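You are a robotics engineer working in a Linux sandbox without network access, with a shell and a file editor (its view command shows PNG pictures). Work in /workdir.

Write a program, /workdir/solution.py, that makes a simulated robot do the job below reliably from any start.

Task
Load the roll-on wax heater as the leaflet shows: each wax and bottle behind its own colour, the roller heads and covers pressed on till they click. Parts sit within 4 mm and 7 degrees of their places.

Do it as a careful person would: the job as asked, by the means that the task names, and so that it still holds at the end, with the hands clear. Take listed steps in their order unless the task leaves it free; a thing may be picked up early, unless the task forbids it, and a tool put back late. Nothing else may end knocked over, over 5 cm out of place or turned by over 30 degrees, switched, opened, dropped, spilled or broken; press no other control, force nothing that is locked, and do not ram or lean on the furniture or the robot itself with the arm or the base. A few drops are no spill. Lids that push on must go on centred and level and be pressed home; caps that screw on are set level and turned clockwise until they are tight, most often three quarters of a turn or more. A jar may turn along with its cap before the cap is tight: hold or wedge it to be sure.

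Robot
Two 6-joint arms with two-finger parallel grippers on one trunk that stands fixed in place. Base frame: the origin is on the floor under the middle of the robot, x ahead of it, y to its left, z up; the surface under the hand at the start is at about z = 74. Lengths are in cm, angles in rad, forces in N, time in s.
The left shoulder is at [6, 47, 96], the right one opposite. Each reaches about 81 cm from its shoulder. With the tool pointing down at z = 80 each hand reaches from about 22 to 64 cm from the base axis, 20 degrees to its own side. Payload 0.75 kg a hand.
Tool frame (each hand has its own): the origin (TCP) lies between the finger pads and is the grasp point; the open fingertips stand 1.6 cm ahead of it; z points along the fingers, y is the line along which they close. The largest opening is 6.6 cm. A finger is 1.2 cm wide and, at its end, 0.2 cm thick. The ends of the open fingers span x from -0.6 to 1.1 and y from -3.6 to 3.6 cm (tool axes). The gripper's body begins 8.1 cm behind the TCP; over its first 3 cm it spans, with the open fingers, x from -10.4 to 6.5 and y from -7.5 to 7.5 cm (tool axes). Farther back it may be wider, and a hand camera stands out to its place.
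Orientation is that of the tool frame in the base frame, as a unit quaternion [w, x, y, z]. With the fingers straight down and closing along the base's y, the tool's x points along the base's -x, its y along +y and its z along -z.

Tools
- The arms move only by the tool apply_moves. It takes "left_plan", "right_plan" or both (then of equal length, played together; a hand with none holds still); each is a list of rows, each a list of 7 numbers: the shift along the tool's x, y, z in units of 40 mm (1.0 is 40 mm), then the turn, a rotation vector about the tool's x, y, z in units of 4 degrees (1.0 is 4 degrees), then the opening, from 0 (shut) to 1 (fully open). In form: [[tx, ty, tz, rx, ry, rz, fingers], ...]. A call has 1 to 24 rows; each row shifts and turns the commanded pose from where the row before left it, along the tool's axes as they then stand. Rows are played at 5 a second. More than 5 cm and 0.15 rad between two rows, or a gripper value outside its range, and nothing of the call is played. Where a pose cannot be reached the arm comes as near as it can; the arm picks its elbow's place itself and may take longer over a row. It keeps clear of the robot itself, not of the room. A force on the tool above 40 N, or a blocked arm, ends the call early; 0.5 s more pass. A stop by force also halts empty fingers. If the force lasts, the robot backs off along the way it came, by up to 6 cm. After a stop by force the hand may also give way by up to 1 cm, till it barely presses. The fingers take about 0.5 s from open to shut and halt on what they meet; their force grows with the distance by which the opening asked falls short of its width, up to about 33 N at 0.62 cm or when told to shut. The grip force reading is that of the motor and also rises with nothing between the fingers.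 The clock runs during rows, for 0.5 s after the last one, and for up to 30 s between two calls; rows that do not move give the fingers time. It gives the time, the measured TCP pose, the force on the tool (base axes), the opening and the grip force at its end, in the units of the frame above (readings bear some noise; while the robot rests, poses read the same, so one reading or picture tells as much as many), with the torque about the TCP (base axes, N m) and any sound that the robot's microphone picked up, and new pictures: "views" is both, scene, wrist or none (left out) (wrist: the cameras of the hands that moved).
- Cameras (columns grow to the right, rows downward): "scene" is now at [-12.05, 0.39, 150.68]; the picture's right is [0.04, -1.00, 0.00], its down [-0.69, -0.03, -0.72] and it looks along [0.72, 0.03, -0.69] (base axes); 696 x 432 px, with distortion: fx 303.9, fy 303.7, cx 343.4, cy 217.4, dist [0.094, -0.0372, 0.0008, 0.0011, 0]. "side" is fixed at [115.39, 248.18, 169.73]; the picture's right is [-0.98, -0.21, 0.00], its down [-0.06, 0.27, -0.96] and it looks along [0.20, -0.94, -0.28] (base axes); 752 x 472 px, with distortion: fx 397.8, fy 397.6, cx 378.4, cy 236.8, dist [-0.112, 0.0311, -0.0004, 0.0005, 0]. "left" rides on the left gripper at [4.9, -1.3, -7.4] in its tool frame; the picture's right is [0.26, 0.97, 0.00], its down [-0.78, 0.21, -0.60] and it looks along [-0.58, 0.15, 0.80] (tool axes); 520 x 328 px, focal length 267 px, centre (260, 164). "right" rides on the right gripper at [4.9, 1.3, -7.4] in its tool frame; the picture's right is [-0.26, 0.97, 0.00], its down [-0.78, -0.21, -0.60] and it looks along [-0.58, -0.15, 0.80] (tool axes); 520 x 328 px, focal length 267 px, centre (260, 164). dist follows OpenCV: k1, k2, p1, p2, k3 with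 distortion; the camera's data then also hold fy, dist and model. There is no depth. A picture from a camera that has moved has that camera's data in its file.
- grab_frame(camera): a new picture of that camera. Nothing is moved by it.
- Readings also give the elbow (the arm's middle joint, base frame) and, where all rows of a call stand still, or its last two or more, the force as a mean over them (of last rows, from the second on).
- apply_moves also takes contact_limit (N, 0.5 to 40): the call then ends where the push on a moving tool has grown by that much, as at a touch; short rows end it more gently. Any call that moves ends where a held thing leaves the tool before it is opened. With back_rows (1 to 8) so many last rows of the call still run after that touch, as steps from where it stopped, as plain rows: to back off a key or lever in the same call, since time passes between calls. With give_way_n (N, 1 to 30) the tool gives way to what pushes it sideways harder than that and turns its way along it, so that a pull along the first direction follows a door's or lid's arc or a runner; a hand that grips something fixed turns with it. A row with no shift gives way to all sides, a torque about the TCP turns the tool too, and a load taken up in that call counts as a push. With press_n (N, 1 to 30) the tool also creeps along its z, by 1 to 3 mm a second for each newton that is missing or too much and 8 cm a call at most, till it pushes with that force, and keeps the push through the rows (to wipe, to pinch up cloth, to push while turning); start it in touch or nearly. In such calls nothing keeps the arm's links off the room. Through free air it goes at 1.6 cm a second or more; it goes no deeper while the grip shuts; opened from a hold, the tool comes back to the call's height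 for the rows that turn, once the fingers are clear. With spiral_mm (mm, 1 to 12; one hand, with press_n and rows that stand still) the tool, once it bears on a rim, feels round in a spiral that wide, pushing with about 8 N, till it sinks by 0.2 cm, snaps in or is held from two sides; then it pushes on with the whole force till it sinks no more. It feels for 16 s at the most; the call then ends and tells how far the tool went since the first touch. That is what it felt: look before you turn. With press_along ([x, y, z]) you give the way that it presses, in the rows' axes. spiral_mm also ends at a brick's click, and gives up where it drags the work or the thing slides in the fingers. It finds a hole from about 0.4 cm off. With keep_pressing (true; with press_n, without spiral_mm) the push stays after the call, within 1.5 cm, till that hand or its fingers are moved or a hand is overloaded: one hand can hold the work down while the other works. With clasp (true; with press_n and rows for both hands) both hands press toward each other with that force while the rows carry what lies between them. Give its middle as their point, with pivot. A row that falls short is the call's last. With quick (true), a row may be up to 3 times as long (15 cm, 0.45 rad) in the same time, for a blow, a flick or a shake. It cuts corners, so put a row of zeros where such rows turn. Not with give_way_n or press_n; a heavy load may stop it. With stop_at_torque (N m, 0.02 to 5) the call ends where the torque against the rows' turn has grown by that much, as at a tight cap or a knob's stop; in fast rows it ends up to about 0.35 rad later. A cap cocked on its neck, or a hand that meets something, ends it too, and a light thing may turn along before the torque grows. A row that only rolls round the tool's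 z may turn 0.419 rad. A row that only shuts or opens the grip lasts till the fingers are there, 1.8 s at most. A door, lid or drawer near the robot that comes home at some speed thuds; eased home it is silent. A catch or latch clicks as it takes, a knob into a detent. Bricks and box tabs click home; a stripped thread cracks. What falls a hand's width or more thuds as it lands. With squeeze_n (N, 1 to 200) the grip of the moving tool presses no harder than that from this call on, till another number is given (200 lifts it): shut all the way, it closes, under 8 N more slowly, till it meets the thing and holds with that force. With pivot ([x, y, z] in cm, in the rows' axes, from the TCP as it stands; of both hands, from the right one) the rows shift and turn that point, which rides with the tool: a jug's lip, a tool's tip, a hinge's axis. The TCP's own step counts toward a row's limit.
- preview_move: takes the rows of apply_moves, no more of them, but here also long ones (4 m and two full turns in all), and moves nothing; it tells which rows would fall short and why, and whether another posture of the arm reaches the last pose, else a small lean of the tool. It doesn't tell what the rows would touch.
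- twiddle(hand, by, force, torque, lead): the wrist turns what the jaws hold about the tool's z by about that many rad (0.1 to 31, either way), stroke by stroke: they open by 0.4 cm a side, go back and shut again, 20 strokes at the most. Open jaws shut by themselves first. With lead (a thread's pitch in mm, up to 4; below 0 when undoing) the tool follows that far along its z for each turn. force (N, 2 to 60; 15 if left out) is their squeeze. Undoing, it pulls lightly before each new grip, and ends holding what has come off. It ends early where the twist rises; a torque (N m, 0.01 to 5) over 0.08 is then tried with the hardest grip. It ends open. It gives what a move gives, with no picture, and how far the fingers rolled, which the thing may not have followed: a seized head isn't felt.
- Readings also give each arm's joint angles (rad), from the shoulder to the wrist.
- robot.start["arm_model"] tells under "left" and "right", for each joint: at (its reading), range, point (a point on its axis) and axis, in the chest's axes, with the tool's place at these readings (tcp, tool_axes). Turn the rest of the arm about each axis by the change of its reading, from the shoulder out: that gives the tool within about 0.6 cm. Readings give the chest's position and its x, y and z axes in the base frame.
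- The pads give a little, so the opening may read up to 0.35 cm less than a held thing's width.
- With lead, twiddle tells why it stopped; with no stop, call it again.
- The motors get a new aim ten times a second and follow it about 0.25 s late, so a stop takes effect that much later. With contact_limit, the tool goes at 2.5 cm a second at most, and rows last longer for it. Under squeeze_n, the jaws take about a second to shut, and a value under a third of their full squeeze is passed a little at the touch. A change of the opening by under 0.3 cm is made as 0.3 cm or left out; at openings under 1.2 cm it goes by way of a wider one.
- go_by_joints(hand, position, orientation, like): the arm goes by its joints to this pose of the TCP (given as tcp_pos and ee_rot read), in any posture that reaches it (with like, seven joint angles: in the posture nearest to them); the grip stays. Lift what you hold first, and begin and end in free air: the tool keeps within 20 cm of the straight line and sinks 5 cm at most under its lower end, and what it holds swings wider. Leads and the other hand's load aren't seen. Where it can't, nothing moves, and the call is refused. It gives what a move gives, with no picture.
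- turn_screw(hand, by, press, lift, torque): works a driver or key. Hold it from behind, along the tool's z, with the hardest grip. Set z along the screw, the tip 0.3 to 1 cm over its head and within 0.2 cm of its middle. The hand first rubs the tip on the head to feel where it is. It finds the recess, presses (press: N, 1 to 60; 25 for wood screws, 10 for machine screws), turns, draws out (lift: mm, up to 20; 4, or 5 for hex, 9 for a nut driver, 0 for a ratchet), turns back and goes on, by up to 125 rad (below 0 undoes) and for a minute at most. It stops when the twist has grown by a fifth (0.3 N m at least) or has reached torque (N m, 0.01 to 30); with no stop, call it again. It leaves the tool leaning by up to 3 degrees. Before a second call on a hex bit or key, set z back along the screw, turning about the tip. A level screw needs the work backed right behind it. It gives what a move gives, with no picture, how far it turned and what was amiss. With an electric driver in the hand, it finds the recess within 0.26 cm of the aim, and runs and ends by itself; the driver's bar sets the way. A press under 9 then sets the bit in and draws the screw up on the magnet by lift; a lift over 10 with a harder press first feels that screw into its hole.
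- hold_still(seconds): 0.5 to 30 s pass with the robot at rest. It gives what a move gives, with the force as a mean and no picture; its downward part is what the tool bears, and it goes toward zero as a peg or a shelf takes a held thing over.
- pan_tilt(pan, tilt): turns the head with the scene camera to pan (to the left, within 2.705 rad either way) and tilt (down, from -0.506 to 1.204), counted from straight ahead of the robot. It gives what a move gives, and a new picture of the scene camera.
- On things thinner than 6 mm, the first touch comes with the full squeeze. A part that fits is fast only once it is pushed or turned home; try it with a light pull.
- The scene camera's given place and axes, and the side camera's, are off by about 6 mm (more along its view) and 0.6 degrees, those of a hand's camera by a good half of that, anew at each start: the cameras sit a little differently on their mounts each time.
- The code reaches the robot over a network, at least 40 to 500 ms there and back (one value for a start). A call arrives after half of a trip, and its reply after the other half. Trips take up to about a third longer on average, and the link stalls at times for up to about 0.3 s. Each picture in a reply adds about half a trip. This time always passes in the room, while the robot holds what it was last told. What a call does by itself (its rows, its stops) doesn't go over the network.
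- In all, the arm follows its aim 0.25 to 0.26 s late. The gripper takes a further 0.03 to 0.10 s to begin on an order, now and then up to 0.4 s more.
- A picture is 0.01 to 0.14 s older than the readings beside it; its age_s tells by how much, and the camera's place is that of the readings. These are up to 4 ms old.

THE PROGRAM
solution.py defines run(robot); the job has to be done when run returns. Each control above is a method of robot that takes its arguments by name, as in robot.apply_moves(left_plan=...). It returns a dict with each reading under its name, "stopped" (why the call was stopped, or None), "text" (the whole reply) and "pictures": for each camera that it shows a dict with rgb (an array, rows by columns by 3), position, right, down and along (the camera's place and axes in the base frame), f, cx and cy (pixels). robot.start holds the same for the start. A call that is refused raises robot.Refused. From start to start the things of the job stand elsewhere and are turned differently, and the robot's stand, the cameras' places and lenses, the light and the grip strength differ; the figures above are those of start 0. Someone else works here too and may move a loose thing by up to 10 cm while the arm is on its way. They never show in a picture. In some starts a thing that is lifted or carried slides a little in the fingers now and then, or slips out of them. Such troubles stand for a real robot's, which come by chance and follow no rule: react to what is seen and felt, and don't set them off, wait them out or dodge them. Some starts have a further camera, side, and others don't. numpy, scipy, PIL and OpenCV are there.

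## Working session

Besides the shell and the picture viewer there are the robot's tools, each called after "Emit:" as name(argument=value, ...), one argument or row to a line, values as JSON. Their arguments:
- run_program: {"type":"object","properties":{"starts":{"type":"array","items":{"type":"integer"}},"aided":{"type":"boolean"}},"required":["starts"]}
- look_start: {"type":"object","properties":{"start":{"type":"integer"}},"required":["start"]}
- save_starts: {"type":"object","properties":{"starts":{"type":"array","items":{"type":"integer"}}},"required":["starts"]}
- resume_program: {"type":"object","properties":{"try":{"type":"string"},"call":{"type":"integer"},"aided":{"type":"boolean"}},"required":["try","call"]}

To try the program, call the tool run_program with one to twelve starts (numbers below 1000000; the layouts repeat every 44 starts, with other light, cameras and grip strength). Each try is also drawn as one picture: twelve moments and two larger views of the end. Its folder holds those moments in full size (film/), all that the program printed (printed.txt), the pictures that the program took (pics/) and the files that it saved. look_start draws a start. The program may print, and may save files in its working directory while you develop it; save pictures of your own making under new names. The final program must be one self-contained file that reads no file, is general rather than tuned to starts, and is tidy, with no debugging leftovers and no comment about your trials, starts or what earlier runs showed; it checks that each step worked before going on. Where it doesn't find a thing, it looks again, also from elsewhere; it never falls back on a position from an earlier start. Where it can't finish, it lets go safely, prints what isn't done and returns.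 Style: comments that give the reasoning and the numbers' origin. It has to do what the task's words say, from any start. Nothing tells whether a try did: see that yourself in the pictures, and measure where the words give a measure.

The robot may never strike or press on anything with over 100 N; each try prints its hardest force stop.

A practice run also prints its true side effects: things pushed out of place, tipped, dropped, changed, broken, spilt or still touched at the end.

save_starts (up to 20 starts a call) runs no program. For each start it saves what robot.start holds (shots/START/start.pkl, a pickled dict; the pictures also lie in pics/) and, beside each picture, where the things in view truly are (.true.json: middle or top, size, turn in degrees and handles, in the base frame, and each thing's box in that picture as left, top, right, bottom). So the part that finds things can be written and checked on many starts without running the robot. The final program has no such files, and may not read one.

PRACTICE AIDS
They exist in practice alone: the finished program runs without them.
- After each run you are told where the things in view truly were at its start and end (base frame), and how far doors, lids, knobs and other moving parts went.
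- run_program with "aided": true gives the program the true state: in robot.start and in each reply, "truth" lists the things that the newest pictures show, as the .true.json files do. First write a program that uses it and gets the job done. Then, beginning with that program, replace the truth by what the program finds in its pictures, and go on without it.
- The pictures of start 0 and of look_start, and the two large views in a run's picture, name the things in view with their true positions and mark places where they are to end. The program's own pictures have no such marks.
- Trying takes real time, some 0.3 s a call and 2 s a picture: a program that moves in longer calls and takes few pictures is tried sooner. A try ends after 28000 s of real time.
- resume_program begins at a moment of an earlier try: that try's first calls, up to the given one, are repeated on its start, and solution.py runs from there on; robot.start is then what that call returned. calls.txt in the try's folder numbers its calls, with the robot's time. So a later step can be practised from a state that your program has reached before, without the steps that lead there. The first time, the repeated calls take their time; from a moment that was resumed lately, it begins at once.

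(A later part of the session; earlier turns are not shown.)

Emit:
run_program(
  starts=[4446,4448,4450,4452,4456,4459,4464,4466],
  aided=true,
)

```text
start 4446: the program ran to its end; ended at 1501 s after 541 calls; force stops 0; side effects: none; picture: runs/047_start4446/film.png
truly, at the start (base frame, cm): wax heater dock middle [53.3, 3.8, 75.7], turned 167.0 degrees; wax hand piece middle [53.1, 37.2, 78.7], turned -96.0 degrees; honey wax cartridge middle [61.3, -39.0, 79.7], turned -80.0 degrees; wax hand piece middle [60.0, 36.9, 78.7], turned -93.0 degrees; rose wax cartridge middle [68.2, -38.3, 79.7], turned -84.0 degrees; wax hand piece middle [66.9, 36.6, 78.7], turned -90.0 degrees; aloe wax cartridge middle [54.4, -39.6, 79.7], turned -88.0 degrees; wax cleanser bottle middle [46.2, 37.8, 79.2], turned -102.0 degrees; wax oil bottle middle [47.6, -40.6, 79.2], turned -75.0 degrees; roller head middle [46.6, -29.6, 75.8], turned -90.0 degrees; heater cover middle [45.7, 26.8, 77.4], turned -88.0 degrees; roller head middle [53.4, -29.0, 75.8], turned -84.0 degrees; heater cover middle [52.6, 26.5, 77.4], turned -93.0 degrees; roller head middle [60.3, -28.3, 75.8], turned -78.0 degrees; heater cover middle [59.5, 26.2, 77.4], turned -98.0 degrees; heater tray middle [56.3, 31.9, 74.6], turned -92.0 degrees
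truly, at the end (base frame, cm): wax heater dock middle [28.1, -1.5, 75.7], turned -92.0 degrees; wax hand piece middle [29.2, 6.4, 79.6], turned -91.0 degrees; honey wax cartridge middle [29.2, 6.4, 81.2], turned -91.0 degrees; wax hand piece middle [28.9, -1.5, 79.6], turned 89.0 degrees; rose wax cartridge middle [28.8, -1.6, 81.2], turned -91.0 degrees; wax hand piece middle [28.8, -9.5, 79.6], turned -92.0 degrees; aloe wax cartridge middle [28.8, -9.6, 81.2], turned -92.0 degrees; wax cleanser bottle middle [29.4, 13.0, 80.2], turned 9.0 degrees; wax oil bottle middle [28.5, -16.2, 80.2], turned -167.0 degrees; roller head middle [28.8, -9.6, 87.1], turned -93.0 degrees; heater cover middle [28.8, -9.5, 86.2], turned -92.0 degrees; roller head middle [28.8, -1.5, 87.2], turned -92.0 degrees; heater cover middle [28.9, -1.5, 86.2], turned -91.0 degrees; roller head middle [29.2, 6.4, 87.1], turned -91.0 degrees; heater cover middle [29.2, 6.4, 86.2], turned -91.0 degrees
honey hand piece: the left arm: stopped in row 6 (left hand): the held thing left the tool
not done: [] rss MB 418

start 4448: the program ran to its end; ended at 1408 s after 543 calls; force stops 0; side effects: none; picture: runs/047_start4448/film.png
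truly, at the start (base frame, cm): wax heater dock middle [55.0, 2.8, 75.7], turned 66.0 degrees; wax hand piece middle [49.7, 42.6, 78.7], turned -100.0 degrees; honey wax cartridge middle [57.8, -33.6, 79.7], turned -84.0 degrees; wax hand piece middle [56.6, 41.9, 78.7], turned -97.0 degrees; rose wax cartridge middle [64.7, -33.5, 79.7], turned -88.0 degrees; wax hand piece middle [63.5, 41.2, 78.7], turned -94.0 degrees; aloe wax cartridge middle [50.9, -33.7, 79.7], turned -92.0 degrees; wax cleanser bottle middle [42.9, 43.6, 79.2], turned -106.0 degrees; wax oil bottle middle [44.0, -34.1, 79.2], turned -79.0 degrees; roller head middle [43.8, -23.1, 75.8], turned -94.0 degrees; heater cover middle [41.8, 32.6, 77.4], turned -92.0 degrees; roller head middle [50.7, -23.0, 75.8], turned -88.0 degrees; heater cover middle [48.7, 31.9, 77.4], turned -97.0 degrees; roller head middle [57.6, -22.9, 75.8], turned -82.0 degrees; heater cover middle [55.5, 31.2, 77.4], turned -102.0 degrees; wax tray middle [54.2, -28.2, 74.6], turned -89.0 degrees
truly, at the end (base frame, cm): wax heater dock middle [27.6, 0.4, 75.7], turned -89.0 degrees; wax hand piece middle [28.4, 8.3, 79.6], turned 91.0 degrees; honey wax cartridge middle [28.4, 8.3, 81.2], turned 91.0 degrees; wax hand piece middle [28.4, 0.4, 79.6], turned 91.0 degrees; rose wax cartridge middle [28.4, 0.3, 81.2], turned -90.0 degrees; wax hand piece middle [28.5, -7.6, 79.6], turned -89.0 degrees; aloe wax cartridge middle [28.5, -7.7, 81.2], turned -89.0 degrees; wax cleanser bottle middle [28.3, 15.1, 80.2], turned -21.0 degrees; wax oil bottle middle [28.6, -14.3, 80.2], turned 53.0 degrees; roller head middle [28.5, -7.6, 87.2], turned -89.0 degrees; heater cover middle [28.5, -7.6, 86.2], turned -88.0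 degrees; roller head middle [28.3, 0.3, 87.2], turned -90.0 degrees; heater cover middle [28.4, 0.4, 86.2], turned -90.0 degrees; roller head middle [28.4, 8.3, 87.2], turned -89.0 degrees; heater cover middle [28.4, 8.3, 86.2], turned -89.0 degrees; heater tray middle [52.6, 37.1, 74.6], turned -96.0 degrees
purple bottle: the bottle cannot be brought to its seat in this grip
not done: [] rss MB 427

start 4450: the program ran to its end; ended at 1334 s after 505 calls; force stops 0; side effects: none; picture: runs/047_start4450/film.png
truly, at the start (base frame, cm): wax heater dock middle [50.3, 3.1, 75.7], turned -102.0 degrees; wax hand piece middle [49.4, 41.6, 78.7], turned -90.0 degrees; honey wax cartridge middle [58.0, -34.0, 79.7], turned -85.0 degrees; wax hand piece middle [56.3, 42.0, 78.7], turned -87.0 degrees; rose wax cartridge middle [64.9, -34.0, 79.7], turned -89.0 degrees; wax hand piece middle [63.2, 42.4, 78.7], turned -84.0 degrees; aloe wax cartridge middle [51.1, -34.0, 79.7], turned -93.0 degrees; wax cleanser bottle middle [42.5, 41.4, 79.2], turned -96.0 degrees; wax oil bottle middle [44.2, -34.3, 79.2], turned -80.0 degrees; roller head middle [44.2, -23.3, 75.8], turned -95.0 degrees; heater cover middle [43.2, 30.5, 77.4], turned -82.0 degrees; roller head middle [51.1, -23.3, 75.8], turned -89.0 degrees; heater cover middle [50.1, 30.9, 77.4], turned -87.0 degrees; roller head middle [58.0, -23.3, 75.8], turned -83.0 degrees; heater cover middle [57.0, 31.3, 77.4], turned -92.0 degrees; heater tray middle [53.1, 36.6, 74.6], turned -86.0 degrees
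truly, at the end (base frame, cm): wax heater dock middle [27.5, 0.8, 75.7], turned -88.0 degrees; wax hand piece middle [28.1, 8.8, 79.6], turned 92.0 degrees; honey wax cartridge middle [28.1, 8.9, 81.2], turned 93.0 degrees; wax hand piece middle [28.4, 0.8, 79.6], turned 92.0 degrees; rose wax cartridge middle [28.4, 0.7, 81.2], turned 92.0 degrees; wax hand piece middle [28.5, -7.2, 79.6], turned -88.0 degrees; aloe wax cartridge middle [28.5, -7.3, 81.2], turned -88.0 degrees; wax cleanser bottle middle [27.8, 15.4, 80.2], turned -11.0 degrees; wax oil bottle middle [28.6, -13.8, 80.2], turned 163.0 degrees; roller head middle [28.5, -7.3, 87.2], turned -87.0 degrees; heater cover middle [28.5, -7.2, 86.2], turned -87.0 degrees; roller head middle [28.4, 0.7, 87.1], turned -88.0 degrees; heater cover middle [28.4, 0.8, 86.2], turned -89.0 degrees; roller head middle [28.0, 8.9, 87.1], turned -87.0 degrees; heater cover middle [28.1, 8.8, 86.2], turned -88.0 degrees; heater tray middle [53.1, 36.6, 74.6], turned -86.0 degrees
not done: [] rss MB 431

start 4452: the program ran to its end; ended at 1266 s after 499 calls; force stops 0; side effects: none; picture: runs/047_start4452/film.png
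truly, at the start (base frame, cm): wax heater dock middle [53.2, -0.3, 75.7], turned -132.0 degrees; wax hand piece middle [48.7, 36.0, 78.7], turned -88.0 degrees; honey wax cartridge middle [58.0, -39.0, 79.7], turned -85.0 degrees; wax hand piece middle [55.6, 36.7, 78.7], turned -85.0 degrees; rose wax cartridge middle [64.9, -39.0, 79.7], turned -89.0 degrees; wax hand piece middle [62.4, 37.5, 78.7], turned -82.0 degrees; aloe wax cartridge middle [51.1, -39.0, 79.7], turned -93.0 degrees; wax cleanser bottle middle [41.8, 35.6, 79.2], turned -94.0 degrees; wax oil bottle middle [44.2, -39.3, 79.2], turned -80.0 degrees; roller head middle [44.2, -28.3, 75.8], turned -95.0 degrees; heater cover middle [43.0, 24.6, 77.4], turned -80.0 degrees; roller head middle [51.1, -28.3, 75.8], turned -89.0 degrees; heater cover middle [49.9, 25.4, 77.4], turned -85.0 degrees; roller head middle [58.0, -28.3, 75.8], turned -83.0 degrees; heater cover middle [56.7, 26.1, 77.4], turned -90.0 degrees; heater tray middle [52.6, 31.2, 74.6], turned -84.0 degrees
truly, at the end (base frame, cm): wax heater dock middle [27.3, 0.0, 75.7], turned -90.0 degrees; wax hand piece middle [28.1, 8.0, 79.6], turned 90.0 degrees; honey wax cartridge middle [28.1, 7.9, 81.2], turned -90.0 degrees; wax hand piece middle [28.1, 0.1, 79.6], turned -90.0 degrees; rose wax cartridge middle [28.1, 0.1, 81.2], turned 90.0 degrees; wax hand piece middle [28.1, -7.9, 79.6], turned -90.0 degrees; aloe wax cartridge middle [28.1, -8.0, 81.2], turned -89.0 degrees; wax cleanser bottle middle [28.1, 14.7, 80.2], turned 34.0 degrees; wax oil bottle middle [28.1, -14.5, 80.2], turned 176.0 degrees; roller head middle [28.1, -7.9, 87.2], turned -89.0 degrees; heater cover middle [28.1, -7.9, 86.2], turned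 -90.0 degrees; roller head middle [28.1, 0.1, 87.2], turned -90.0 degrees; heater cover middle [28.1, 0.1, 86.2], turned -90.0 degrees; roller head middle [28.1, 7.9, 87.1], turned -89.0 degrees; heater cover middle [28.1, 8.0, 86.2], turned -90.0 degrees; heater tray middle [52.6, 31.2, 74.6], turned -84.0 degrees
honey cartridge: the right arm: stopped in row 5 (right hand): the held thing left the tool
not done: [] rss MB 426

start 4456: the program ran to its end; ended at 1573 s after 529 calls; force stops 0; side effects: none; picture: runs/047_start4456/film.png
truly, at the start (base frame, cm): wax heater dock middle [51.3, -7.0, 75.7], turned -21.0 degrees; wax hand piece middle [51.1, 31.7, 78.7], turned -94.0 degrees; honey wax cartridge middle [55.1, -44.1, 79.7], turned -91.0 degrees; wax hand piece middle [58.0, 31.7, 78.7], turned -91.0 degrees; rose wax cartridge middle [62.0, -44.8, 79.7], turned -95.0 degrees; wax hand piece middle [64.9, 31.7, 78.7], turned -88.0 degrees; aloe wax cartridge middle [48.2, -43.4, 79.7], turned -99.0 degrees; wax cleanser bottle middle [44.2, 32.0, 79.2], turned -100.0 degrees; wax oil bottle middle [41.3, -42.9, 79.2], turned -86.0 degrees; roller head middle [42.5, -32.0, 75.8], turned -101.0 degrees; heater cover middle [44.2, 21.0, 77.4], turned -86.0 degrees; roller head middle [49.4, -32.7, 75.8], turned -95.0 degrees; heater cover middle [51.1, 21.0, 77.4], turned -91.0 degrees; roller head middle [56.2, -33.4, 75.8], turned -89.0 degrees; heater cover middle [58.0, 21.0, 77.4], turned -96.0 degrees; wax tray middle [52.2, -38.2, 74.6], turned -96.0 degrees
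truly, at the end (base frame, cm): wax heater dock middle [27.3, 0.2, 75.7], turned -90.0 degrees; wax hand piece middle [28.2, 8.2, 79.6], turned -89.0 degrees; honey wax cartridge middle [28.2, 8.2, 81.2], turned -89.0 degrees; wax hand piece middle [28.2, 0.3, 79.6], turned -90.0 degrees; rose wax cartridge middle [28.3, 0.2, 81.2], turned -90.0 degrees; wax hand piece middle [28.2, -7.7, 79.6], turned -90.0 degrees; aloe wax cartridge middle [28.2, -7.7, 81.2], turned -91.0 degrees; wax cleanser bottle middle [28.2, 14.9, 80.2], turned -21.0 degrees; wax oil bottle middle [28.2, -14.4, 80.2], turned -153.0 degrees; roller head middle [28.2, -7.7, 87.1], turned -92.0 degrees; heater cover middle [28.2, -7.7, 86.2], turned -90.0 degrees; roller head middle [28.3, 0.2, 87.1], turned -91.0 degrees; heater cover middle [28.2, 0.3, 86.2], turned -90.0 degrees; roller head middle [28.2, 8.2, 87.2], turned -90.0 degrees; heater cover middle [28.2, 8.2, 86.2], turned -88.0 degrees; wax tray middle [52.1, -38.3, 74.6], turned -96.0 degrees
honey cartridge: the right arm: stopped in row 4 (right hand): the held thing left the tool
not done: [] rss MB 401

start 4459: the program ran to its end; ended at 1245 s after 492 calls; force stops 0; side effects: none; picture: runs/047_start4459/film.png
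truly, at the start (base frame, cm): wax heater dock middle [51.3, 4.1, 75.7], turned 46.0 degrees; wax hand piece middle [45.9, 41.7, 78.7], turned -90.0 degrees; honey wax cartridge middle [58.0, -34.0, 79.7], turned -85.0 degrees; wax hand piece middle [52.8, 42.1, 78.7], turned -87.0 degrees; rose wax cartridge middle [64.9, -34.0, 79.7], turned -89.0 degrees; wax hand piece middle [59.7, 42.6, 78.7], turned -84.0 degrees; aloe wax cartridge middle [51.1, -34.0, 79.7], turned -93.0 degrees; wax cleanser bottle middle [39.0, 41.6, 79.2], turned -96.0 degrees; wax oil bottle middle [44.2, -34.3, 79.2], turned -80.0 degrees; roller head middle [44.2, -23.3, 75.8], turned -95.0 degrees; heater cover middle [39.7, 30.6, 77.4], turned -82.0 degrees; roller head middle [51.1, -23.3, 75.8], turned -89.0 degrees; heater cover middle [46.6, 31.0, 77.4], turned -87.0 degrees; roller head middle [58.0, -23.3, 75.8], turned -83.0 degrees; heater cover middle [53.5, 31.5, 77.4], turned -92.0 degrees; heater tray middle [49.7, 36.7, 74.6], turned -86.0 degrees
truly, at the end (base frame, cm): wax heater dock middle [28.5, -0.5, 75.7], turned -91.0 degrees; wax hand piece middle [29.5, 7.5, 79.6], turned 89.0 degrees; honey wax cartridge middle [29.5, 7.5, 81.2], turned 90.0 degrees; wax hand piece middle [29.3, -0.5, 79.6], turned 89.0 degrees; rose wax cartridge middle [29.3, -0.4, 81.2], turned -92.0 degrees; wax hand piece middle [29.2, -8.5, 79.6], turned 89.0 degrees; aloe wax cartridge middle [29.1, -8.6, 81.2], turned -92.0 degrees; wax cleanser bottle middle [29.5, 14.1, 80.2], turned -22.0 degrees; wax oil bottle middle [29.0, -15.2, 80.2], turned 155.0 degrees; roller head middle [29.2, -8.6, 87.1], turned -92.0 degrees; heater cover middle [29.2, -8.5, 86.2], turned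 89.0 degrees; roller head middle [29.4, -0.3, 87.2], turned -92.0 degrees; heater cover middle [29.3, -0.5, 86.2], turned -92.0 degrees; roller head middle [29.5, 7.5, 87.1], turned -90.0 degrees; heater cover middle [29.5, 7.5, 86.2], turned -92.0 degrees; heater tray middle [49.6, 36.7, 74.6], turned -86.0 degrees
not done: [] rss MB 362

start 4464: the program ran to its end; ended at 6196 s after 1552 calls; force stops 1, the hardest at 50 N; side effects: wax cover1 is still touched; wax cartridge2 is still touched; picture: runs/047_start4464/film.png
truly, at the start (base frame, cm): wax heater dock middle [51.5, -7.5, 75.7], turned 160.0 degrees; wax hand piece middle [48.7, 31.7, 78.7], turned -93.0 degrees; honey wax cartridge middle [55.3, -43.6, 79.7], turned -93.0 degrees; wax hand piece middle [55.6, 31.8, 78.7], turned -90.0 degrees; rose wax cartridge middle [62.1, -44.6, 79.7], turned -97.0 degrees; wax hand piece middle [62.5, 31.9, 78.7], turned -87.0 degrees; aloe wax cartridge middle [48.5, -42.7, 79.7], turned -101.0 degrees; wax cleanser bottle middle [41.7, 31.9, 79.2], turned -99.0 degrees; wax oil bottle middle [41.6, -42.1, 79.2], turned -88.0 degrees; roller head middle [43.1, -31.2, 75.8], turned -103.0 degrees; heater cover middle [41.9, 20.9, 77.4], turned -85.0 degrees; roller head middle [49.9, -32.1, 75.8], turned -97.0 degrees; heater cover middle [48.8, 21.0, 77.4], turned -90.0 degrees; roller head middle [56.8, -33.0, 75.8], turned -91.0 degrees; heater cover middle [55.7, 21.1, 77.4], turned -95.0 degrees; wax tray middle [52.6, -37.7, 74.6], turned -98.0 degrees
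truly, at the end (base frame, cm): wax heater dock middle [28.6, 0.1, 75.7], turned -94.0 degrees; wax hand piece middle [30.0, 8.1, 79.6], turned 86.0 degrees; honey wax cartridge middle [29.9, 8.1, 81.2], turned -94.0 degrees; wax hand piece middle [29.4, 0.0, 79.6], turned -94.0 degrees; rose wax cartridge middle [29.3, 0.0, 81.2], turned -93.0 degrees; wax hand piece middle [22.2, -7.9, 77.8], turned -93.0 degrees; aloe wax cartridge middle [20.7, -7.9, 77.2], turned -93.0 degrees; wax cleanser bottle middle [30.5, 14.6, 80.2], turned 9.0 degrees; wax oil bottle middle [28.3, -14.6, 80.2], turned -15.0 degrees; roller head middle [15.2, -7.7, 75.1], turned -93.0 degrees; heater cover middle [28.4, -7.9, 79.4], turned -93.0 degrees; roller head middle [29.3, 0.0, 87.1], turned -95.0 degrees; heater cover middle [20.8, -5.8, 81.3], turned 90.0 degrees; roller head middle [29.9, 8.1, 87.1], turned 85.0 degrees; heater cover middle [29.4, 0.0, 86.2], turned -94.0 degrees; wax tray middle [52.6, -37.7, 74.6], turned -98.0 degrees
aloe roller head: the roller head does not sit as it should
aloe cover: the cover is upside down
aloe cover: the cover does not sit as it should
aloe cover: the part is out of reach or hemmed in
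aloe cover: no such part is in sight and within reach
honey cover: a part is no longer where it was
honey cover: the hand did not come to rest over the part
honey cover: a part is no longer where it was
honey cover: the cover cannot be brought to its seat in this grip
honey cover: the cover cannot be brought to its seat in this grip
honey cover: the cover is upside down
honey cover: the fingers missed the part (opening 2.9 cm)
aloe cover: the cover does not sit as it should
aloe cover: a pose is beyond the right arm's reach
aloe cover: the cover does not sit as it should
aloe cover: the cover does not sit as it should
aloe cover: no such part is in sight and within reach
honey cover: the right arm: stopped in row 5 (right hand): the force on the tool passed its limit at 50 N (the readings are from after the stop)
honey cover: no such part is in sight and within reach
not done: ['aloe cover', 'honey cover'] rss MB 1065

start 4466: the program ran to its end; ended at 1469 s after 537 calls; force stops 0; side effects: none; picture: runs/047_start4466/film.png
truly, at the start (base frame, cm): wax heater dock middle [50.1, 3.7, 75.7], turned 130.0 degrees; wax hand piece middle [51.1, 41.7, 78.7], turned -94.0 degrees; honey wax cartridge middle [55.7, -34.1, 79.7], turned -91.0 degrees; wax hand piece middle [58.0, 41.7, 78.7], turned -91.0 degrees; rose wax cartridge middle [62.5, -34.9, 79.7], turned -95.0 degrees; wax hand piece middle [64.9, 41.7, 78.7], turned -88.0 degrees; aloe wax cartridge middle [48.8, -33.3, 79.7], turned -99.0 degrees; wax cleanser bottle middle [44.2, 42.0, 79.2], turned -100.0 degrees; wax oil bottle middle [41.9, -32.9, 79.2], turned -86.0 degrees; roller head middle [43.1, -21.9, 75.8], turned -101.0 degrees; heater cover middle [44.2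, 31.0, 77.4], turned -86.0 degrees; roller head middle [50.0, -22.7, 75.8], turned -95.0 degrees; heater cover middle [51.1, 31.0, 77.4], turned -91.0 degrees; roller head middle [56.8, -23.5, 75.8], turned -89.0 degrees; heater cover middle [58.0, 31.0, 77.4], turned -96.0 degrees; heater tray middle [54.5, 36.5, 74.6], turned -90.0 degrees
truly, at the end (base frame, cm): wax heater dock middle [28.0, 0.1, 75.7], turned -90.0 degrees; wax hand piece middle [28.8, 8.2, 79.6], turned 90.0 degrees; honey wax cartridge middle [28.8, 8.2, 81.2], turned 89.0 degrees; wax hand piece middle [28.9, 0.1, 79.6], turned 90.0 degrees; rose wax cartridge middle [28.8, 0.1, 81.2], turned -90.0 degrees; wax hand piece middle [28.8, -7.8, 79.6], turned 89.0 degrees; aloe wax cartridge middle [28.7, -7.9, 81.2], turned -91.0 degrees; wax cleanser bottle middle [28.8, 14.8, 80.2], turned -12.0 degrees; wax oil bottle middle [28.8, -14.5, 80.2], turned -24.0 degrees; roller head middle [28.7, -7.8, 87.2], turned -92.0 degrees; heater cover middle [28.8, -7.8, 86.2], turned -91.0 degrees; roller head middle [28.8, 0.1, 87.1], turned -92.0 degrees; heater cover middle [28.9, 0.1, 86.2], turned -90.0 degrees; roller head middle [28.8, 8.2, 87.1], turned -92.0 degrees; heater cover middle [28.8, 8.2, 86.2], turned -90.0 degrees; heater tray middle [54.5, 36.5, 74.6], turned -90.0 degrees
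rose hand piece: the part has left the fingers (opening 3.1 cm)
aloe hand piece: the left arm: stopped in row 20 (left hand): the held thing left the tool
not done: [] rss MB 379
```

```bash
cd /workdir && awk '/SEAT aloe roller head/{f=1} /SEAT rose roller head/{f=0} f' runs/047_start4464/debug.txt | cut -c1-215 | head -90
```

```text
#271 SEAT aloe roller head t 697.9 cpu 99
  #271 seize plan right [43.22 -31.30 75.80] lean 0 tool tilt 0 w 2.4/4.2 true [43.1, -31.2, 75.8] tilt 0 yaw -103.0
  #272 confirm True r[-0.00 -0.01 0.11] p[0.17 -0.18 -0.02] err [0.01 -0.02 -0.09] [-0.76 -3.27 2.77]
  #273 confirm True r[-0.01 0.00 0.54] p[-0.16 0.37 0.01] err [-0.00 -0.00 -0.04] [-0.51 -2.94 3.05]
      #276 r miss r[-0.05 0.42 0.24] p[-0.04 0.04 -0.13] F [0.60 -0.70 -3.10] w 2.31 
      #278 r miss r[-0.05 -0.11 -0.13] p[0.03 0.04 0.21] F [-3.80 -1.90 0.50] w 2.31 
      #279 r miss r[0.37 -0.30 0.07] p[-0.15 0.18 0.57] F [-1.50 -4.00 -1.20] w 2.31 
   #282 v2 mid [7.62 0.15 17.18] foot [7.60 0.12 15.78] yaw -0.4 lean 1.3 sup 0.79/49 true mid [7.60 0.36 17.30] yaw 0 tilt 2 | chg r[0.46 1.41 0.29] p[-0.40 0.16 0.00]
      #283 r miss r[0.34 -0.54 0.47] p[0.09 0.17 0.54] F [0.10 -0.20 1.50] w 2.31 
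      #284 r miss r[0.04 0.10 0.04] p[-0.11 0.01 0.22] F [-0.80 0.10 1.40] w 2.31 
      #285 r miss r[-0.04 0.01 -0.20] p[-0.10 -0.02 0.23] F [-0.10 0.90 2.10] w 2.31 
      #286 r miss r[0.20 -0.07 0.13] p[-0.02 -0.04 0.13] F [0.20 0.10 1.00] w 2.31 
      #287 r miss r[0.04 0.10 -0.04] p[0.01 0.11 0.04] F [0.50 0.30 0.40] w 2.31 
   #288 v1 mid [7.84 0.66 14.65] foot [7.84 0.65 13.25] yaw -1.0 lean 0.2 sup 0.77/25 true mid [7.85 0.89 14.70] yaw -1 tilt 2 | chg r[0.05 0.00 -0.02] p[-0.06 -0.06 0.01]
      #289 r miss r[0.16 -0.29 -0.49] p[0.09 0.02 0.28] F [0.30 -1.30 8.60] w 2.31 
      #290 r miss r[0.32 -0.30 -0.48] p[0.09 0.07 0.54] F [-1.20 -1.90 17.50] w 2.31 
      #291 r miss r[0.40 -0.38 -0.48] p[0.08 0.08 0.52] F [-0.20 -1.10 21.10] w 2.31 
      #292 r miss r[0.48 -0.30 -0.40] p[0.09 0.07 0.48] F [0.60 0.00 31.90] w 2.31 
      #293 r miss r[-0.16 0.05 -0.34] p[0.00 -0.13 0.08] F [-1.20 0.60 -3.00] w 2.31 
      #294 r miss r[-0.16 -0.11 -0.25] p[0.07 -0.08 0.15] F [-0.40 -1.60 -0.50] w 4.22 
   #298 v2 mid [7.90 0.78 13.62] foot [7.93 0.76 12.22] yaw -1.3 lean 1.6 sup 0.79/65 true mid [7.94 1.00 13.70] yaw -1 tilt 1 | chg r[-1.10 0.85 -0.09] p[0.06 0.08 -0.06]
  #298-309 poke 0.51
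   #313 v2 mid [8.01 1.08 13.28] foot [8.03 1.00 11.88] yaw -0.7 lean 3.6 sup 0.59/65 true mid [8.03 1.10 13.40] yaw -1 tilt 15 | chg r[1.05 2.69 0.57] p[0.23 -0.11 0.18]
  #313-323 poke 0.17
   #327 v2 mid [7.95 1.12 13.28] foot [7.95 0.95 11.89] yaw -0.3 lean 6.9 sup 0.64/64 true mid [8.03 1.10 13.40] yaw -1 tilt 16 | chg r[0.82 3.26 0.41] p[-0.04 0.08 0.18]
  #327-337 poke 0.18
   #341 v2 mid [7.95 1.09 13.30] foot [7.94 0.84 11.93] yaw -0.7 lean 10.4 sup 0.75/64 true mid [8.03 1.20 13.40] yaw -1 tilt 16 | chg r[0.75 3.50 -0.39] p[-0.11 0.02 0.21]
!!! aloe roller head: the roller head does not sit as it should
  #341 seize plan right [29.08 -7.83 87.30] lean 10 tool tilt 10 w 2.4/4.2 true [28.9, -8.0, 87.4] tilt 16 yaw -96.0
  #343 confirm True r[-0.01 0.01 0.11] p[-0.60 -0.13 0.01] err [-0.01 0.00 -0.07] [2.23 -4.91 2.57]
  #344 confirm True r[0.01 0.00 -0.49] p[-0.13 -0.13 -0.00] err [-0.00 0.00 0.00] [2.58 -3.79 2.77]
      #347 r miss r[-0.82 0.51 -0.16] p[-0.17 -0.22 -0.63] F [1.60 -0.30 -4.60] w 2.35 
      #348 r miss r[-0.60 0.23 0.14] p[-0.05 -0.18 -0.62] F [2.70 5.40 -3.30] w 2.35 
   #352 v2 mid [8.06 0.20 16.14] foot [8.06 0.18 14.74] yaw -0.9 lean 0.9 sup 0.82/45 true mid [8.10 0.31 16.30] yaw -1 tilt 2 | chg r[0.54 0.72 -0.19] p[-0.43 0.13 0.15]
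      #353 r miss r[-0.25 -0.13 0.06] p[0.05 -0.11 -0.17] F [0.90 0.10 -0.70] w 2.33 
      #354 r miss r[0.00 0.11 0.13] p[-0.00 0.02 -0.06] F [0.30 -1.00 -1.30] w 2.33 
      #355 r miss r[-0.08 0.20 0.12] p[-0.01 0.03 0.11] F [0.40 0.40 0.10] w 2.33 
      #356 r miss r[0.80 -0.23 0.05] p[0.01 0.27 0.64] F [-1.60 -1.20 9.80] w 2.33 
      #357 r miss r[0.49 -0.04 0.45] p[-0.30 0.28 0.53] F [-2.80 -2.10 16.10] w 2.33 
   #358 v1 mid [7.65 0.30 15.08] foot [7.64 0.30 13.68] yaw -0.3 lean 0.3 sup 0.83/22 true mid [7.70 0.37 15.10] yaw 0 tilt 1 | chg r[-0.17 0.09 -0.04] p[0.02 0.02 -0.06]
      #359 r miss r[1.30 -0.46 0.06] p[-0.10 0.34 1.67] F [-5.80 -6.20 36.00] w 2.33 
      #360 r miss r[1.30 -0.46 0.06] p[-0.10 0.34 1.67] F [-6.60 -8.20 37.60] w 2.33 
      #361 r miss r[-1.25 1.08 0.59] p[0.76 0.12 1.64] F [2.60 5.60 4.30] w 2.31 
      #362 r miss r[-0.34 -0.02 -0.56] p[0.08 -0.43 1.87] F [1.20 1.20 -4.30] w 2.31 
  #363 sticks True
      #364 r miss r[-0.07 -0.04 -0.42] p[0.38 -0.52 1.98] F [3.40 6.00 -2.20] w 2.31 
      #365 r miss r[0.01 -0.13 -0.42] p[0.38 -0.52 1.64] F [2.60 4.20 -3.00] w 2.31 
      #366 r miss r[-0.41 -0.20 -0.49] p[0.28 -0.61 1.53] F [0.90 1.90 -2.70] w 2.31 
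      #367 r miss r[-0.64 0.05 -0.50] p[0.22 -0.76 1.52] F [0.20 0.80 -1.40] w 2.31 
      #368 r miss r[-0.89 0.13 -0.66] p[0.13 -0.81 1.34] F [-0.10 -1.10 -0.70] w 2.31 
      #369 r miss r[-3.05 1.40 -0.53] p[-0.18 -1.31 -0.58] F [0.50 -0.10 -1.60] w 2.31 
      #370 r miss r[-0.97 0.05 -0.66] p[0.29 -0.59 1.35] F [1.70 1.30 -3.30] w 2.31 
      #371 r miss r[-0.89 -0.04 -0.66] p[0.27 -0.66 1.32] F [0.70 0.00 -2.50] w 2.31 
      #372 r miss r[-1.05 -0.03 -0.58] p[0.21 -0.78 1.22] F [-0.20 0.60 -1.60] w 2.31 
      #373 r miss r[-0.89 -0.04 -0.74] p[0.21 -0.71 1.46] F [-1.50 -2.60 -3.20] w 2.31 
      #374 r miss r[-0.65 -0.12 -0.66] p[0.24 -0.66 1.48] F [-0.40 0.80 -2.20] w 2.31 
      #375 r miss r[-0.73 -0.04 -0.66] p[0.16 -0.72 1.21] F [0.50 0.70 -1.10] w 2.31 
      #376 r miss r[-0.89 0.12 -0.75] p[0.15 -0.73 1.48] F [-0.90 0.20 -3.30] w 2.31 
      #377 r miss r[-0.49 -0.13 -0.66] p[0.22 -0.63 1.45] F [-0.60 -0.70 -2.30] w 2.31 
      #378 r miss r[-0.65 -0.12 -0.74] p[0.18 -0.73 1.45] F [-0.40 -0.90 2.40] w 2.31 
      #379 r miss r[-0.57 -0.05 -0.75] p[0.20 -0.66 1.42] F [0.30 -0.40 10.00] w 2.31 
      #380 r miss r[-0.16 -0.13 -0.66] p[0.23 -0.53 1.41] F [0.90 2.00 14.20] w 2.31 
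      #381 r miss r[-0.25 -0.22 -0.82] p[0.23 -0.54 1.48] F [1.90 3.20 22.70] w 2.31 
      #382 r miss r[-0.17 -0.14 -0.83] p[0.20 -0.55 1.49] F [2.30 3.00 26.30] w 2.31 
      #383 r miss r[-0.72 0.28 -0.84] p[0.07 -0.71 1.15] F [1.30 2.20 16.80] w 2.31 
      #384 r miss r[-0.64 0.19 -0.83] p[0.09 -0.76 1.25] F [1.60 0.20 32.40] w 2.33 {'heard': 'snap'}
      #385 r miss r[-0.65 -0.14 -0.98] p[0.32 -0.59 1.65] F [0.40 1.40 -5.70] w 2.33 
      #386 r miss r[-0.01 -0.47 -0.81] p[0.37 -0.49 2.16] F [1.10 1.80 -1.30] w 4.23 
   #390 v2 mid [8.14 0.80 15.43] foot [8.14 0.78 14.03] yaw -0.7 lean 1.1 sup 0.56/65 true mid [8.78 1.77 15.20] yaw -1 tilt 3 | chg r[0.60 1.28 0.98] p[-0.23 0.36 -1.54]
   #390 v2 mid [8.67 1.50 15.11] foot [8.67 1.42 13.71] yaw -1.5 lean 3.1 sup 0.82/63 true mid [8.78 1.77 15.20] yaw -1 tilt 3 | chg r[1.02 3.26 0.18] p[0.37 -0.22 -1.86]
```

```bash
cd /workdir && awk '/SEAT aloe cover/{f=1} /SEAT rose cover/{exit} f' runs/047_start4464/debug.txt | cut -c1-215 | head -80
```

```text
#455 SEAT aloe cover t 1116.3 cpu 131
  #455 seize plan left [41.84 20.70 77.06] lean 0 tool tilt 19 w 3.8/5.6 true [41.9, 20.9, 77.4] tilt 0 yaw -85.0
  #457 confirm True r[-0.06 0.10 -0.76] p[-0.23 0.32 0.18] err [-0.01 -0.00 0.22] [1.42 0.24 -2.72]
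  #458 confirm True r[-0.01 0.08 0.23] p[0.13 -0.08 0.03] err [0.00 -0.01 0.04] [0.77 0.57 -2.51]
      #462 l miss r[0.02 0.11 -0.35] p[-0.04 -0.08 -0.11] F [-0.30 -0.70 -3.50] w 3.69 
      #464 l miss r[0.19 -0.15 -0.42] p[-0.02 0.19 0.26] F [-2.70 3.80 -0.70] w 3.69 
      #465 l miss r[0.29 -0.20 -0.16] p[-0.12 0.12 0.19] F [-3.40 6.20 -2.00] w 3.69 
   #469 v3 mid [7.71 0.39 20.00] foot [7.70 0.28 17.08] yaw 0.3 lean 2.2 sup 0.68/157 true mid [7.88 0.59 20.10] yaw -1 tilt 2 | chg r[0.23 2.38 0.49] p[-0.25 0.13 -0.16]
      #470 l miss r[0.57 -0.11 -0.50] p[0.01 0.09 -0.40] F [3.20 -6.60 1.60] w 3.69 
      #471 l miss r[-0.09 0.00 -0.11] p[-0.14 0.03 -0.22] F [3.90 -7.10 0.90] w 3.69 
      #472 l miss r[-0.76 -0.13 -0.27] p[-0.12 -0.14 0.72] F [3.20 -5.40 4.20] w 3.69 
      #473 l miss r[-1.19 -0.47 -0.05] p[-0.01 -0.16 1.15] F [-0.70 1.80 8.40] w 3.69 
      #474 l miss r[-1.19 -0.40 0.43] p[0.01 -0.15 1.13] F [-3.20 6.50 12.90] w 3.69 
   #478 v3 mid [8.33 0.60 19.27] foot [8.33 0.68 16.34] yaw -1.0 lean 1.6 sup 0.72/126 true mid [8.36 0.83 19.40] yaw -2 tilt 0 | chg r[1.02 -0.97 -0.37] p[0.05 -0.08 -0.05]
  #479 TROUBLE the left arm: stopped in row 8 (left hand): the force on the tool changed by as much as was asked 
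      #480 l miss r[-2.63 -1.17 0.07] p[0.39 -0.47 -0.23] F [0.50 0.90 7.30] w 3.69 
      #481 l miss r[-0.40 -0.02 -0.02] p[-0.27 -0.11 -0.32] F [-2.50 6.10 4.60] w 3.69 
   #485 v3 mid [8.12 0.48 17.86] foot [8.08 0.45 14.94] yaw -0.6 lean 1.1 sup 0.74/127 true mid [8.18 0.62 17.90] yaw -1 tilt 1 | chg r[1.19 0.71 -0.24] p[0.11 0.11 -0.00]
  #486 TROUBLE the left arm: stopped in row 9 (left hand): the force on the tool changed by as much as was asked 
      #487 l miss r[-1.08 -0.60 -0.03] p[-0.16 -0.29 -1.01] F [-1.90 5.00 -0.90] w 3.69 
      #488 l miss r[-1.05 -0.07 0.21] p[-0.08 -0.07 0.62] F [-3.50 7.70 5.70] w 3.69 
   #492 v3 mid [8.20 0.64 18.83] foot [8.21 0.63 15.91] yaw -0.9 lean 0.3 sup 0.73/126 true mid [8.27 0.72 18.90] yaw 0 tilt 1 | chg r[0.72 0.23 -0.50] p[-0.02 0.01 0.04]
  #493 TROUBLE the left arm: stopped in row 9 (left hand): the force on the tool changed by as much as was asked 
!!! aloe cover: the cover is upside down
      #494 l miss r[0.10 0.14 0.39] p[-0.20 -0.05 -1.52] F [1.00 -1.90 -1.80] w 3.69 
      #496 l miss r[-6.51 -2.41 -0.04] p[-0.24 -0.46 -0.44] F [2.40 -3.30 -0.90] w 3.69 
      #497 l miss r[-0.53 -0.07 0.15] p[0.07 -0.42 0.12] F [0.80 -0.40 1.30] w 3.67 
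      #498 l miss r[-0.92 0.07 0.04] p[0.11 -0.50 0.21] F [0.20 0.40 2.50] w 3.67 
  #499 TROUBLE the left arm: stopped in row 5 (left hand): the force on the tool changed by as much as was asked 
      #500 l miss r[0.34 0.08 0.58] p[-0.01 0.13 0.00] F [0.40 0.20 -0.30] w 6.58 
  #501 set down [29.00 29.00 77.86] lean 160
  #502-504 inspect [26.61 27.30 77.08] lean 1 sc 0.77 -> [26.77 27.03 76.63] lean 178 sup 0.77 true [26.7, 27.0, 76.9] tilt 0 yaw 31.0
  #504 seize plan left [48.78 20.89 77.18] lean 0 tool tilt 18 w 3.8/5.6 true [48.8, 21.0, 77.4] tilt 0 yaw -90.0
  #505 confirm True r[0.01 0.01 0.29] p[-0.17 0.27 -0.01] err [0.01 -0.01 0.02] [0.92 -0.19 -2.33]
  #506 confirm True r[-0.00 0.06 -0.24] p[0.07 -0.09 -0.03] err [0.01 -0.00 0.02] [1.58 0.78 -2.57]
      #509 l miss r[0.25 0.55 -0.09] p[-0.12 0.03 -0.39] F [0.30 0.60 -2.80] w 3.71 
      #511 l miss r[0.05 0.39 -0.11] p[0.07 0.03 -0.18] F [-3.50 4.10 -1.70] w 3.71 
      #512 l miss r[0.08 -0.03 0.09] p[0.05 -0.10 -0.26] F [-3.00 6.00 -1.60] w 3.71 
   #516 v3 mid [8.18 1.18 19.98] foot [8.25 1.07 17.06] yaw -1.9 lean 2.5 sup 0.67/149 true mid [8.33 1.13 20.10] yaw -1 tilt 2 | chg r[-1.39 2.45 -2.01] p[0.41 -0.18 0.27]
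      #517 l miss r[-0.16 -0.15 0.20] p[0.33 -0.08 -0.15] F [-0.60 1.70 0.00] w 3.71 
      #518 l miss r[-0.00 -0.16 0.20] p[0.06 0.09 0.10] F [0.10 -0.40 1.20] w 3.71 
      #519 l miss r[-0.39 0.11 0.15] p[-0.13 -0.21 0.40] F [-1.50 5.60 4.90] w 3.71 
      #520 l miss r[-1.30 0.09 0.15] p[-0.35 -0.43 0.86] F [0.60 -2.10 9.90] w 3.71 
      #521 l miss r[-0.74 -0.28 -0.36] p[-0.18 -0.23 0.88] F [-2.70 5.90 11.00] w 3.71 
   #525 v3 mid [8.45 0.23 19.12] foot [8.47 0.20 16.19] yaw -1.6 lean 0.8 sup 0.74/135 true mid [8.40 0.33 19.10] yaw -1 tilt 1 | chg r[0.24 0.90 -1.40] p[-0.36 -0.15 0.04]
  #526 TROUBLE the left arm: stopped in row 8 (left hand): the force on the tool changed by as much as was asked 
      #527 l miss r[-3.65 -1.22 0.95] p[0.62 -0.51 1.09] F [-0.90 5.30 15.10] w 3.71 
      #528 l miss r[-1.36 -0.40 0.27] p[-0.44 -0.50 0.85] F [-4.10 7.20 18.40] w 3.71 
   #532 v3 mid [8.97 0.02 18.91] foot [9.06 -0.02 15.99] yaw 0.2 lean 2.1 sup 0.68/160 true mid [8.84 -0.13 18.90] yaw 0 tilt 2 | chg r[-0.49 1.37 -0.57] p[-0.38 -0.43 -0.11]
      #533 l miss r[-1.18 0.10 -1.30] p[-1.40 -0.88 0.49] F [-5.30 5.40 18.00] w 3.71 
   #537 v3 mid [9.13 -0.18 18.80] foot [9.15 -0.28 15.88] yaw -2.1 lean 1.9 sup 0.60/163 true mid [9.08 -1.71 17.70] yaw -2 tilt 1 | chg r[0.92 1.75 -0.38] p[0.37 -0.10 0.13]
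  #538 TROUBLE the left arm: stopped in row 9 (left hand): the force on the tool changed by as much as was asked 
      #539 l miss r[-0.20 1.29 -1.20] p[-3.05 -1.36 -2.03] F [-1.50 2.60 -0.90] w 3.71 
      #540 l miss r[-0.43 0.64 -0.28] p[-0.64 -0.31 -0.43] F [0.40 -0.60 1.50] w 3.71 
   #544 v3 mid [7.91 -0.05 17.72] foot [7.81 -0.08 14.80] yaw 0.0 lean 2.1 sup 0.64/134 true mid [7.62 0.06 17.60] yaw 1 tilt 3 | chg r[2.36 -0.17 0.52] p[-0.04 0.62 -0.02]
      #545 l miss r[0.30 0.54 0.00] p[-0.49 -0.08 -0.49] F [-0.50 0.60 0.70] w 3.71 
   #549 v3 mid [7.86 0.10 17.69] foot [7.72 0.06 14.77] yaw 1.2 lean 2.9 sup 0.72/154 true mid [7.81 0.18 17.70] yaw 2 tilt 3 | chg r[2.55 0.18 1.04] p[-0.01 0.30 0.00]
      #550 l miss r[-0.19 0.31 -0.19] p[-0.20 -0.52 -0.17] F [0.00 -1.00 1.70] w 3.71 
      #551 l miss r[0.15 0.33 -0.01] p[-0.24 -0.31 -0.21] F [-0.90 2.50 0.10] w 3.71 
      #552 l miss r[-0.22 -0.16 -0.10] p[-0.20 -0.27 0.02] F [-1.70 1.20 0.90] w 3.71 
   #556 v3 mid [8.17 0.60 13.18] foot [8.16 0.63 10.26] yaw -0.3 lean 0.5 sup 0.73/141 true mid [8.19 0.52 13.20] yaw 1 tilt 2 | chg r[0.45 -0.12 0.30] p[0.23 0.11 -0.12]
      #557 l miss r[0.03 -0.00 -0.03] p[-0.11 -0.09 0.05] F [0.10 -0.70 1.30] w 3.71 
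   #561 v3 mid [8.21 0.19 13.30] foot [8.20 0.22 10.38] yaw -0.1 lean 0.5 sup 0.72/143 true mid [8.11 0.21 13.30] yaw 0 tilt 2 | chg r[0.14 -0.09 0.38] p[-0.19 -0.08 -0.06]
      #562 l miss r[-0.16 0.25 -0.03] p[-0.05 -0.21 -0.05] F [0.70 0.50 1.40] w 3.71 
      #563 l miss r[0.84 0.50 -0.05] p[-0.10 0.02 -1.08] F [-0.30 0.00 0.90] w 3.71 
      #564 l miss r[0.57 0.30 0.06] p[0.02 -0.11 -0.40] F [0.10 -0.30 2.10] w 3.71 
      #565 l miss r[0.56 0.14 0.09] p[0.01 -0.04 -0.68] F [0.90 -1.30 1.90] w 5.59 
   #569 v2 mid [7.99 0.27 10.30] foot [7.95 0.48 7.38] yaw 0.3 lean 4.2 sup 0.75/91 true mid [8.00 0.30 10.40] yaw 1 tilt 6 | chg r[-0.14 -4.21 0.86] p[-0.05 0.07 -1.77]
  #569-574 poke -1.78
   #578 v2 mid [8.00 0.23 10.31] foot [7.94 0.54 7.40] yaw 0.4 lean 6.3 sup 0.78/89 true mid [8.00 0.30 10.40] yaw 1 tilt 6 | chg r[0.23 -2.13 0.04] p[0.06 0.00 -1.76]
  #578-585 poke -1.77
   #589 v2 mid [7.97 -0.17 10.34] foot [7.91 0.10 7.43] yaw 0.3 lean 5.4 sup 0.77/86 true mid [7.94 -0.11 10.30] yaw 1 tilt 6 | chg r[-0.06 0.96 -0.09] p[-0.44 0.07 -1.74]
!!! aloe cover: the cover does not sit as it should
#592 dock [28.97 0.04 74.00] -94.9 [([28.4, 0.1, 75.7], -95.0)]
  #593 seize plan right [27.83 -7.74 84.34] lean 5 tool tilt 1 w 3.8/5.6 true [27.3, -7.8, 84.3] tilt 6 yaw -95.0
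  #595 confirm True r[0.02 -0.01 0.12] p[0.34 -0.47 -0.05] err [0.00 0.00 0.30] [1.64 0.57 2.69]
  #596 confirm True r[-0.02 -0.02 0.20] p[-0.58 0.44 -0.01] err [0.00 -0.00 0.04] [-3.13 -2.96 3.08]
!!! aloe cover: the part is out of reach or hemmed in
#599 dock [28.96 0.03 74.00] -94.7 [([28.4, 0.1, 75.7], -95.0)]
  #600-600 tow False [27.58 -7.77 84.29] [27.58 -7.77 84.29]
```

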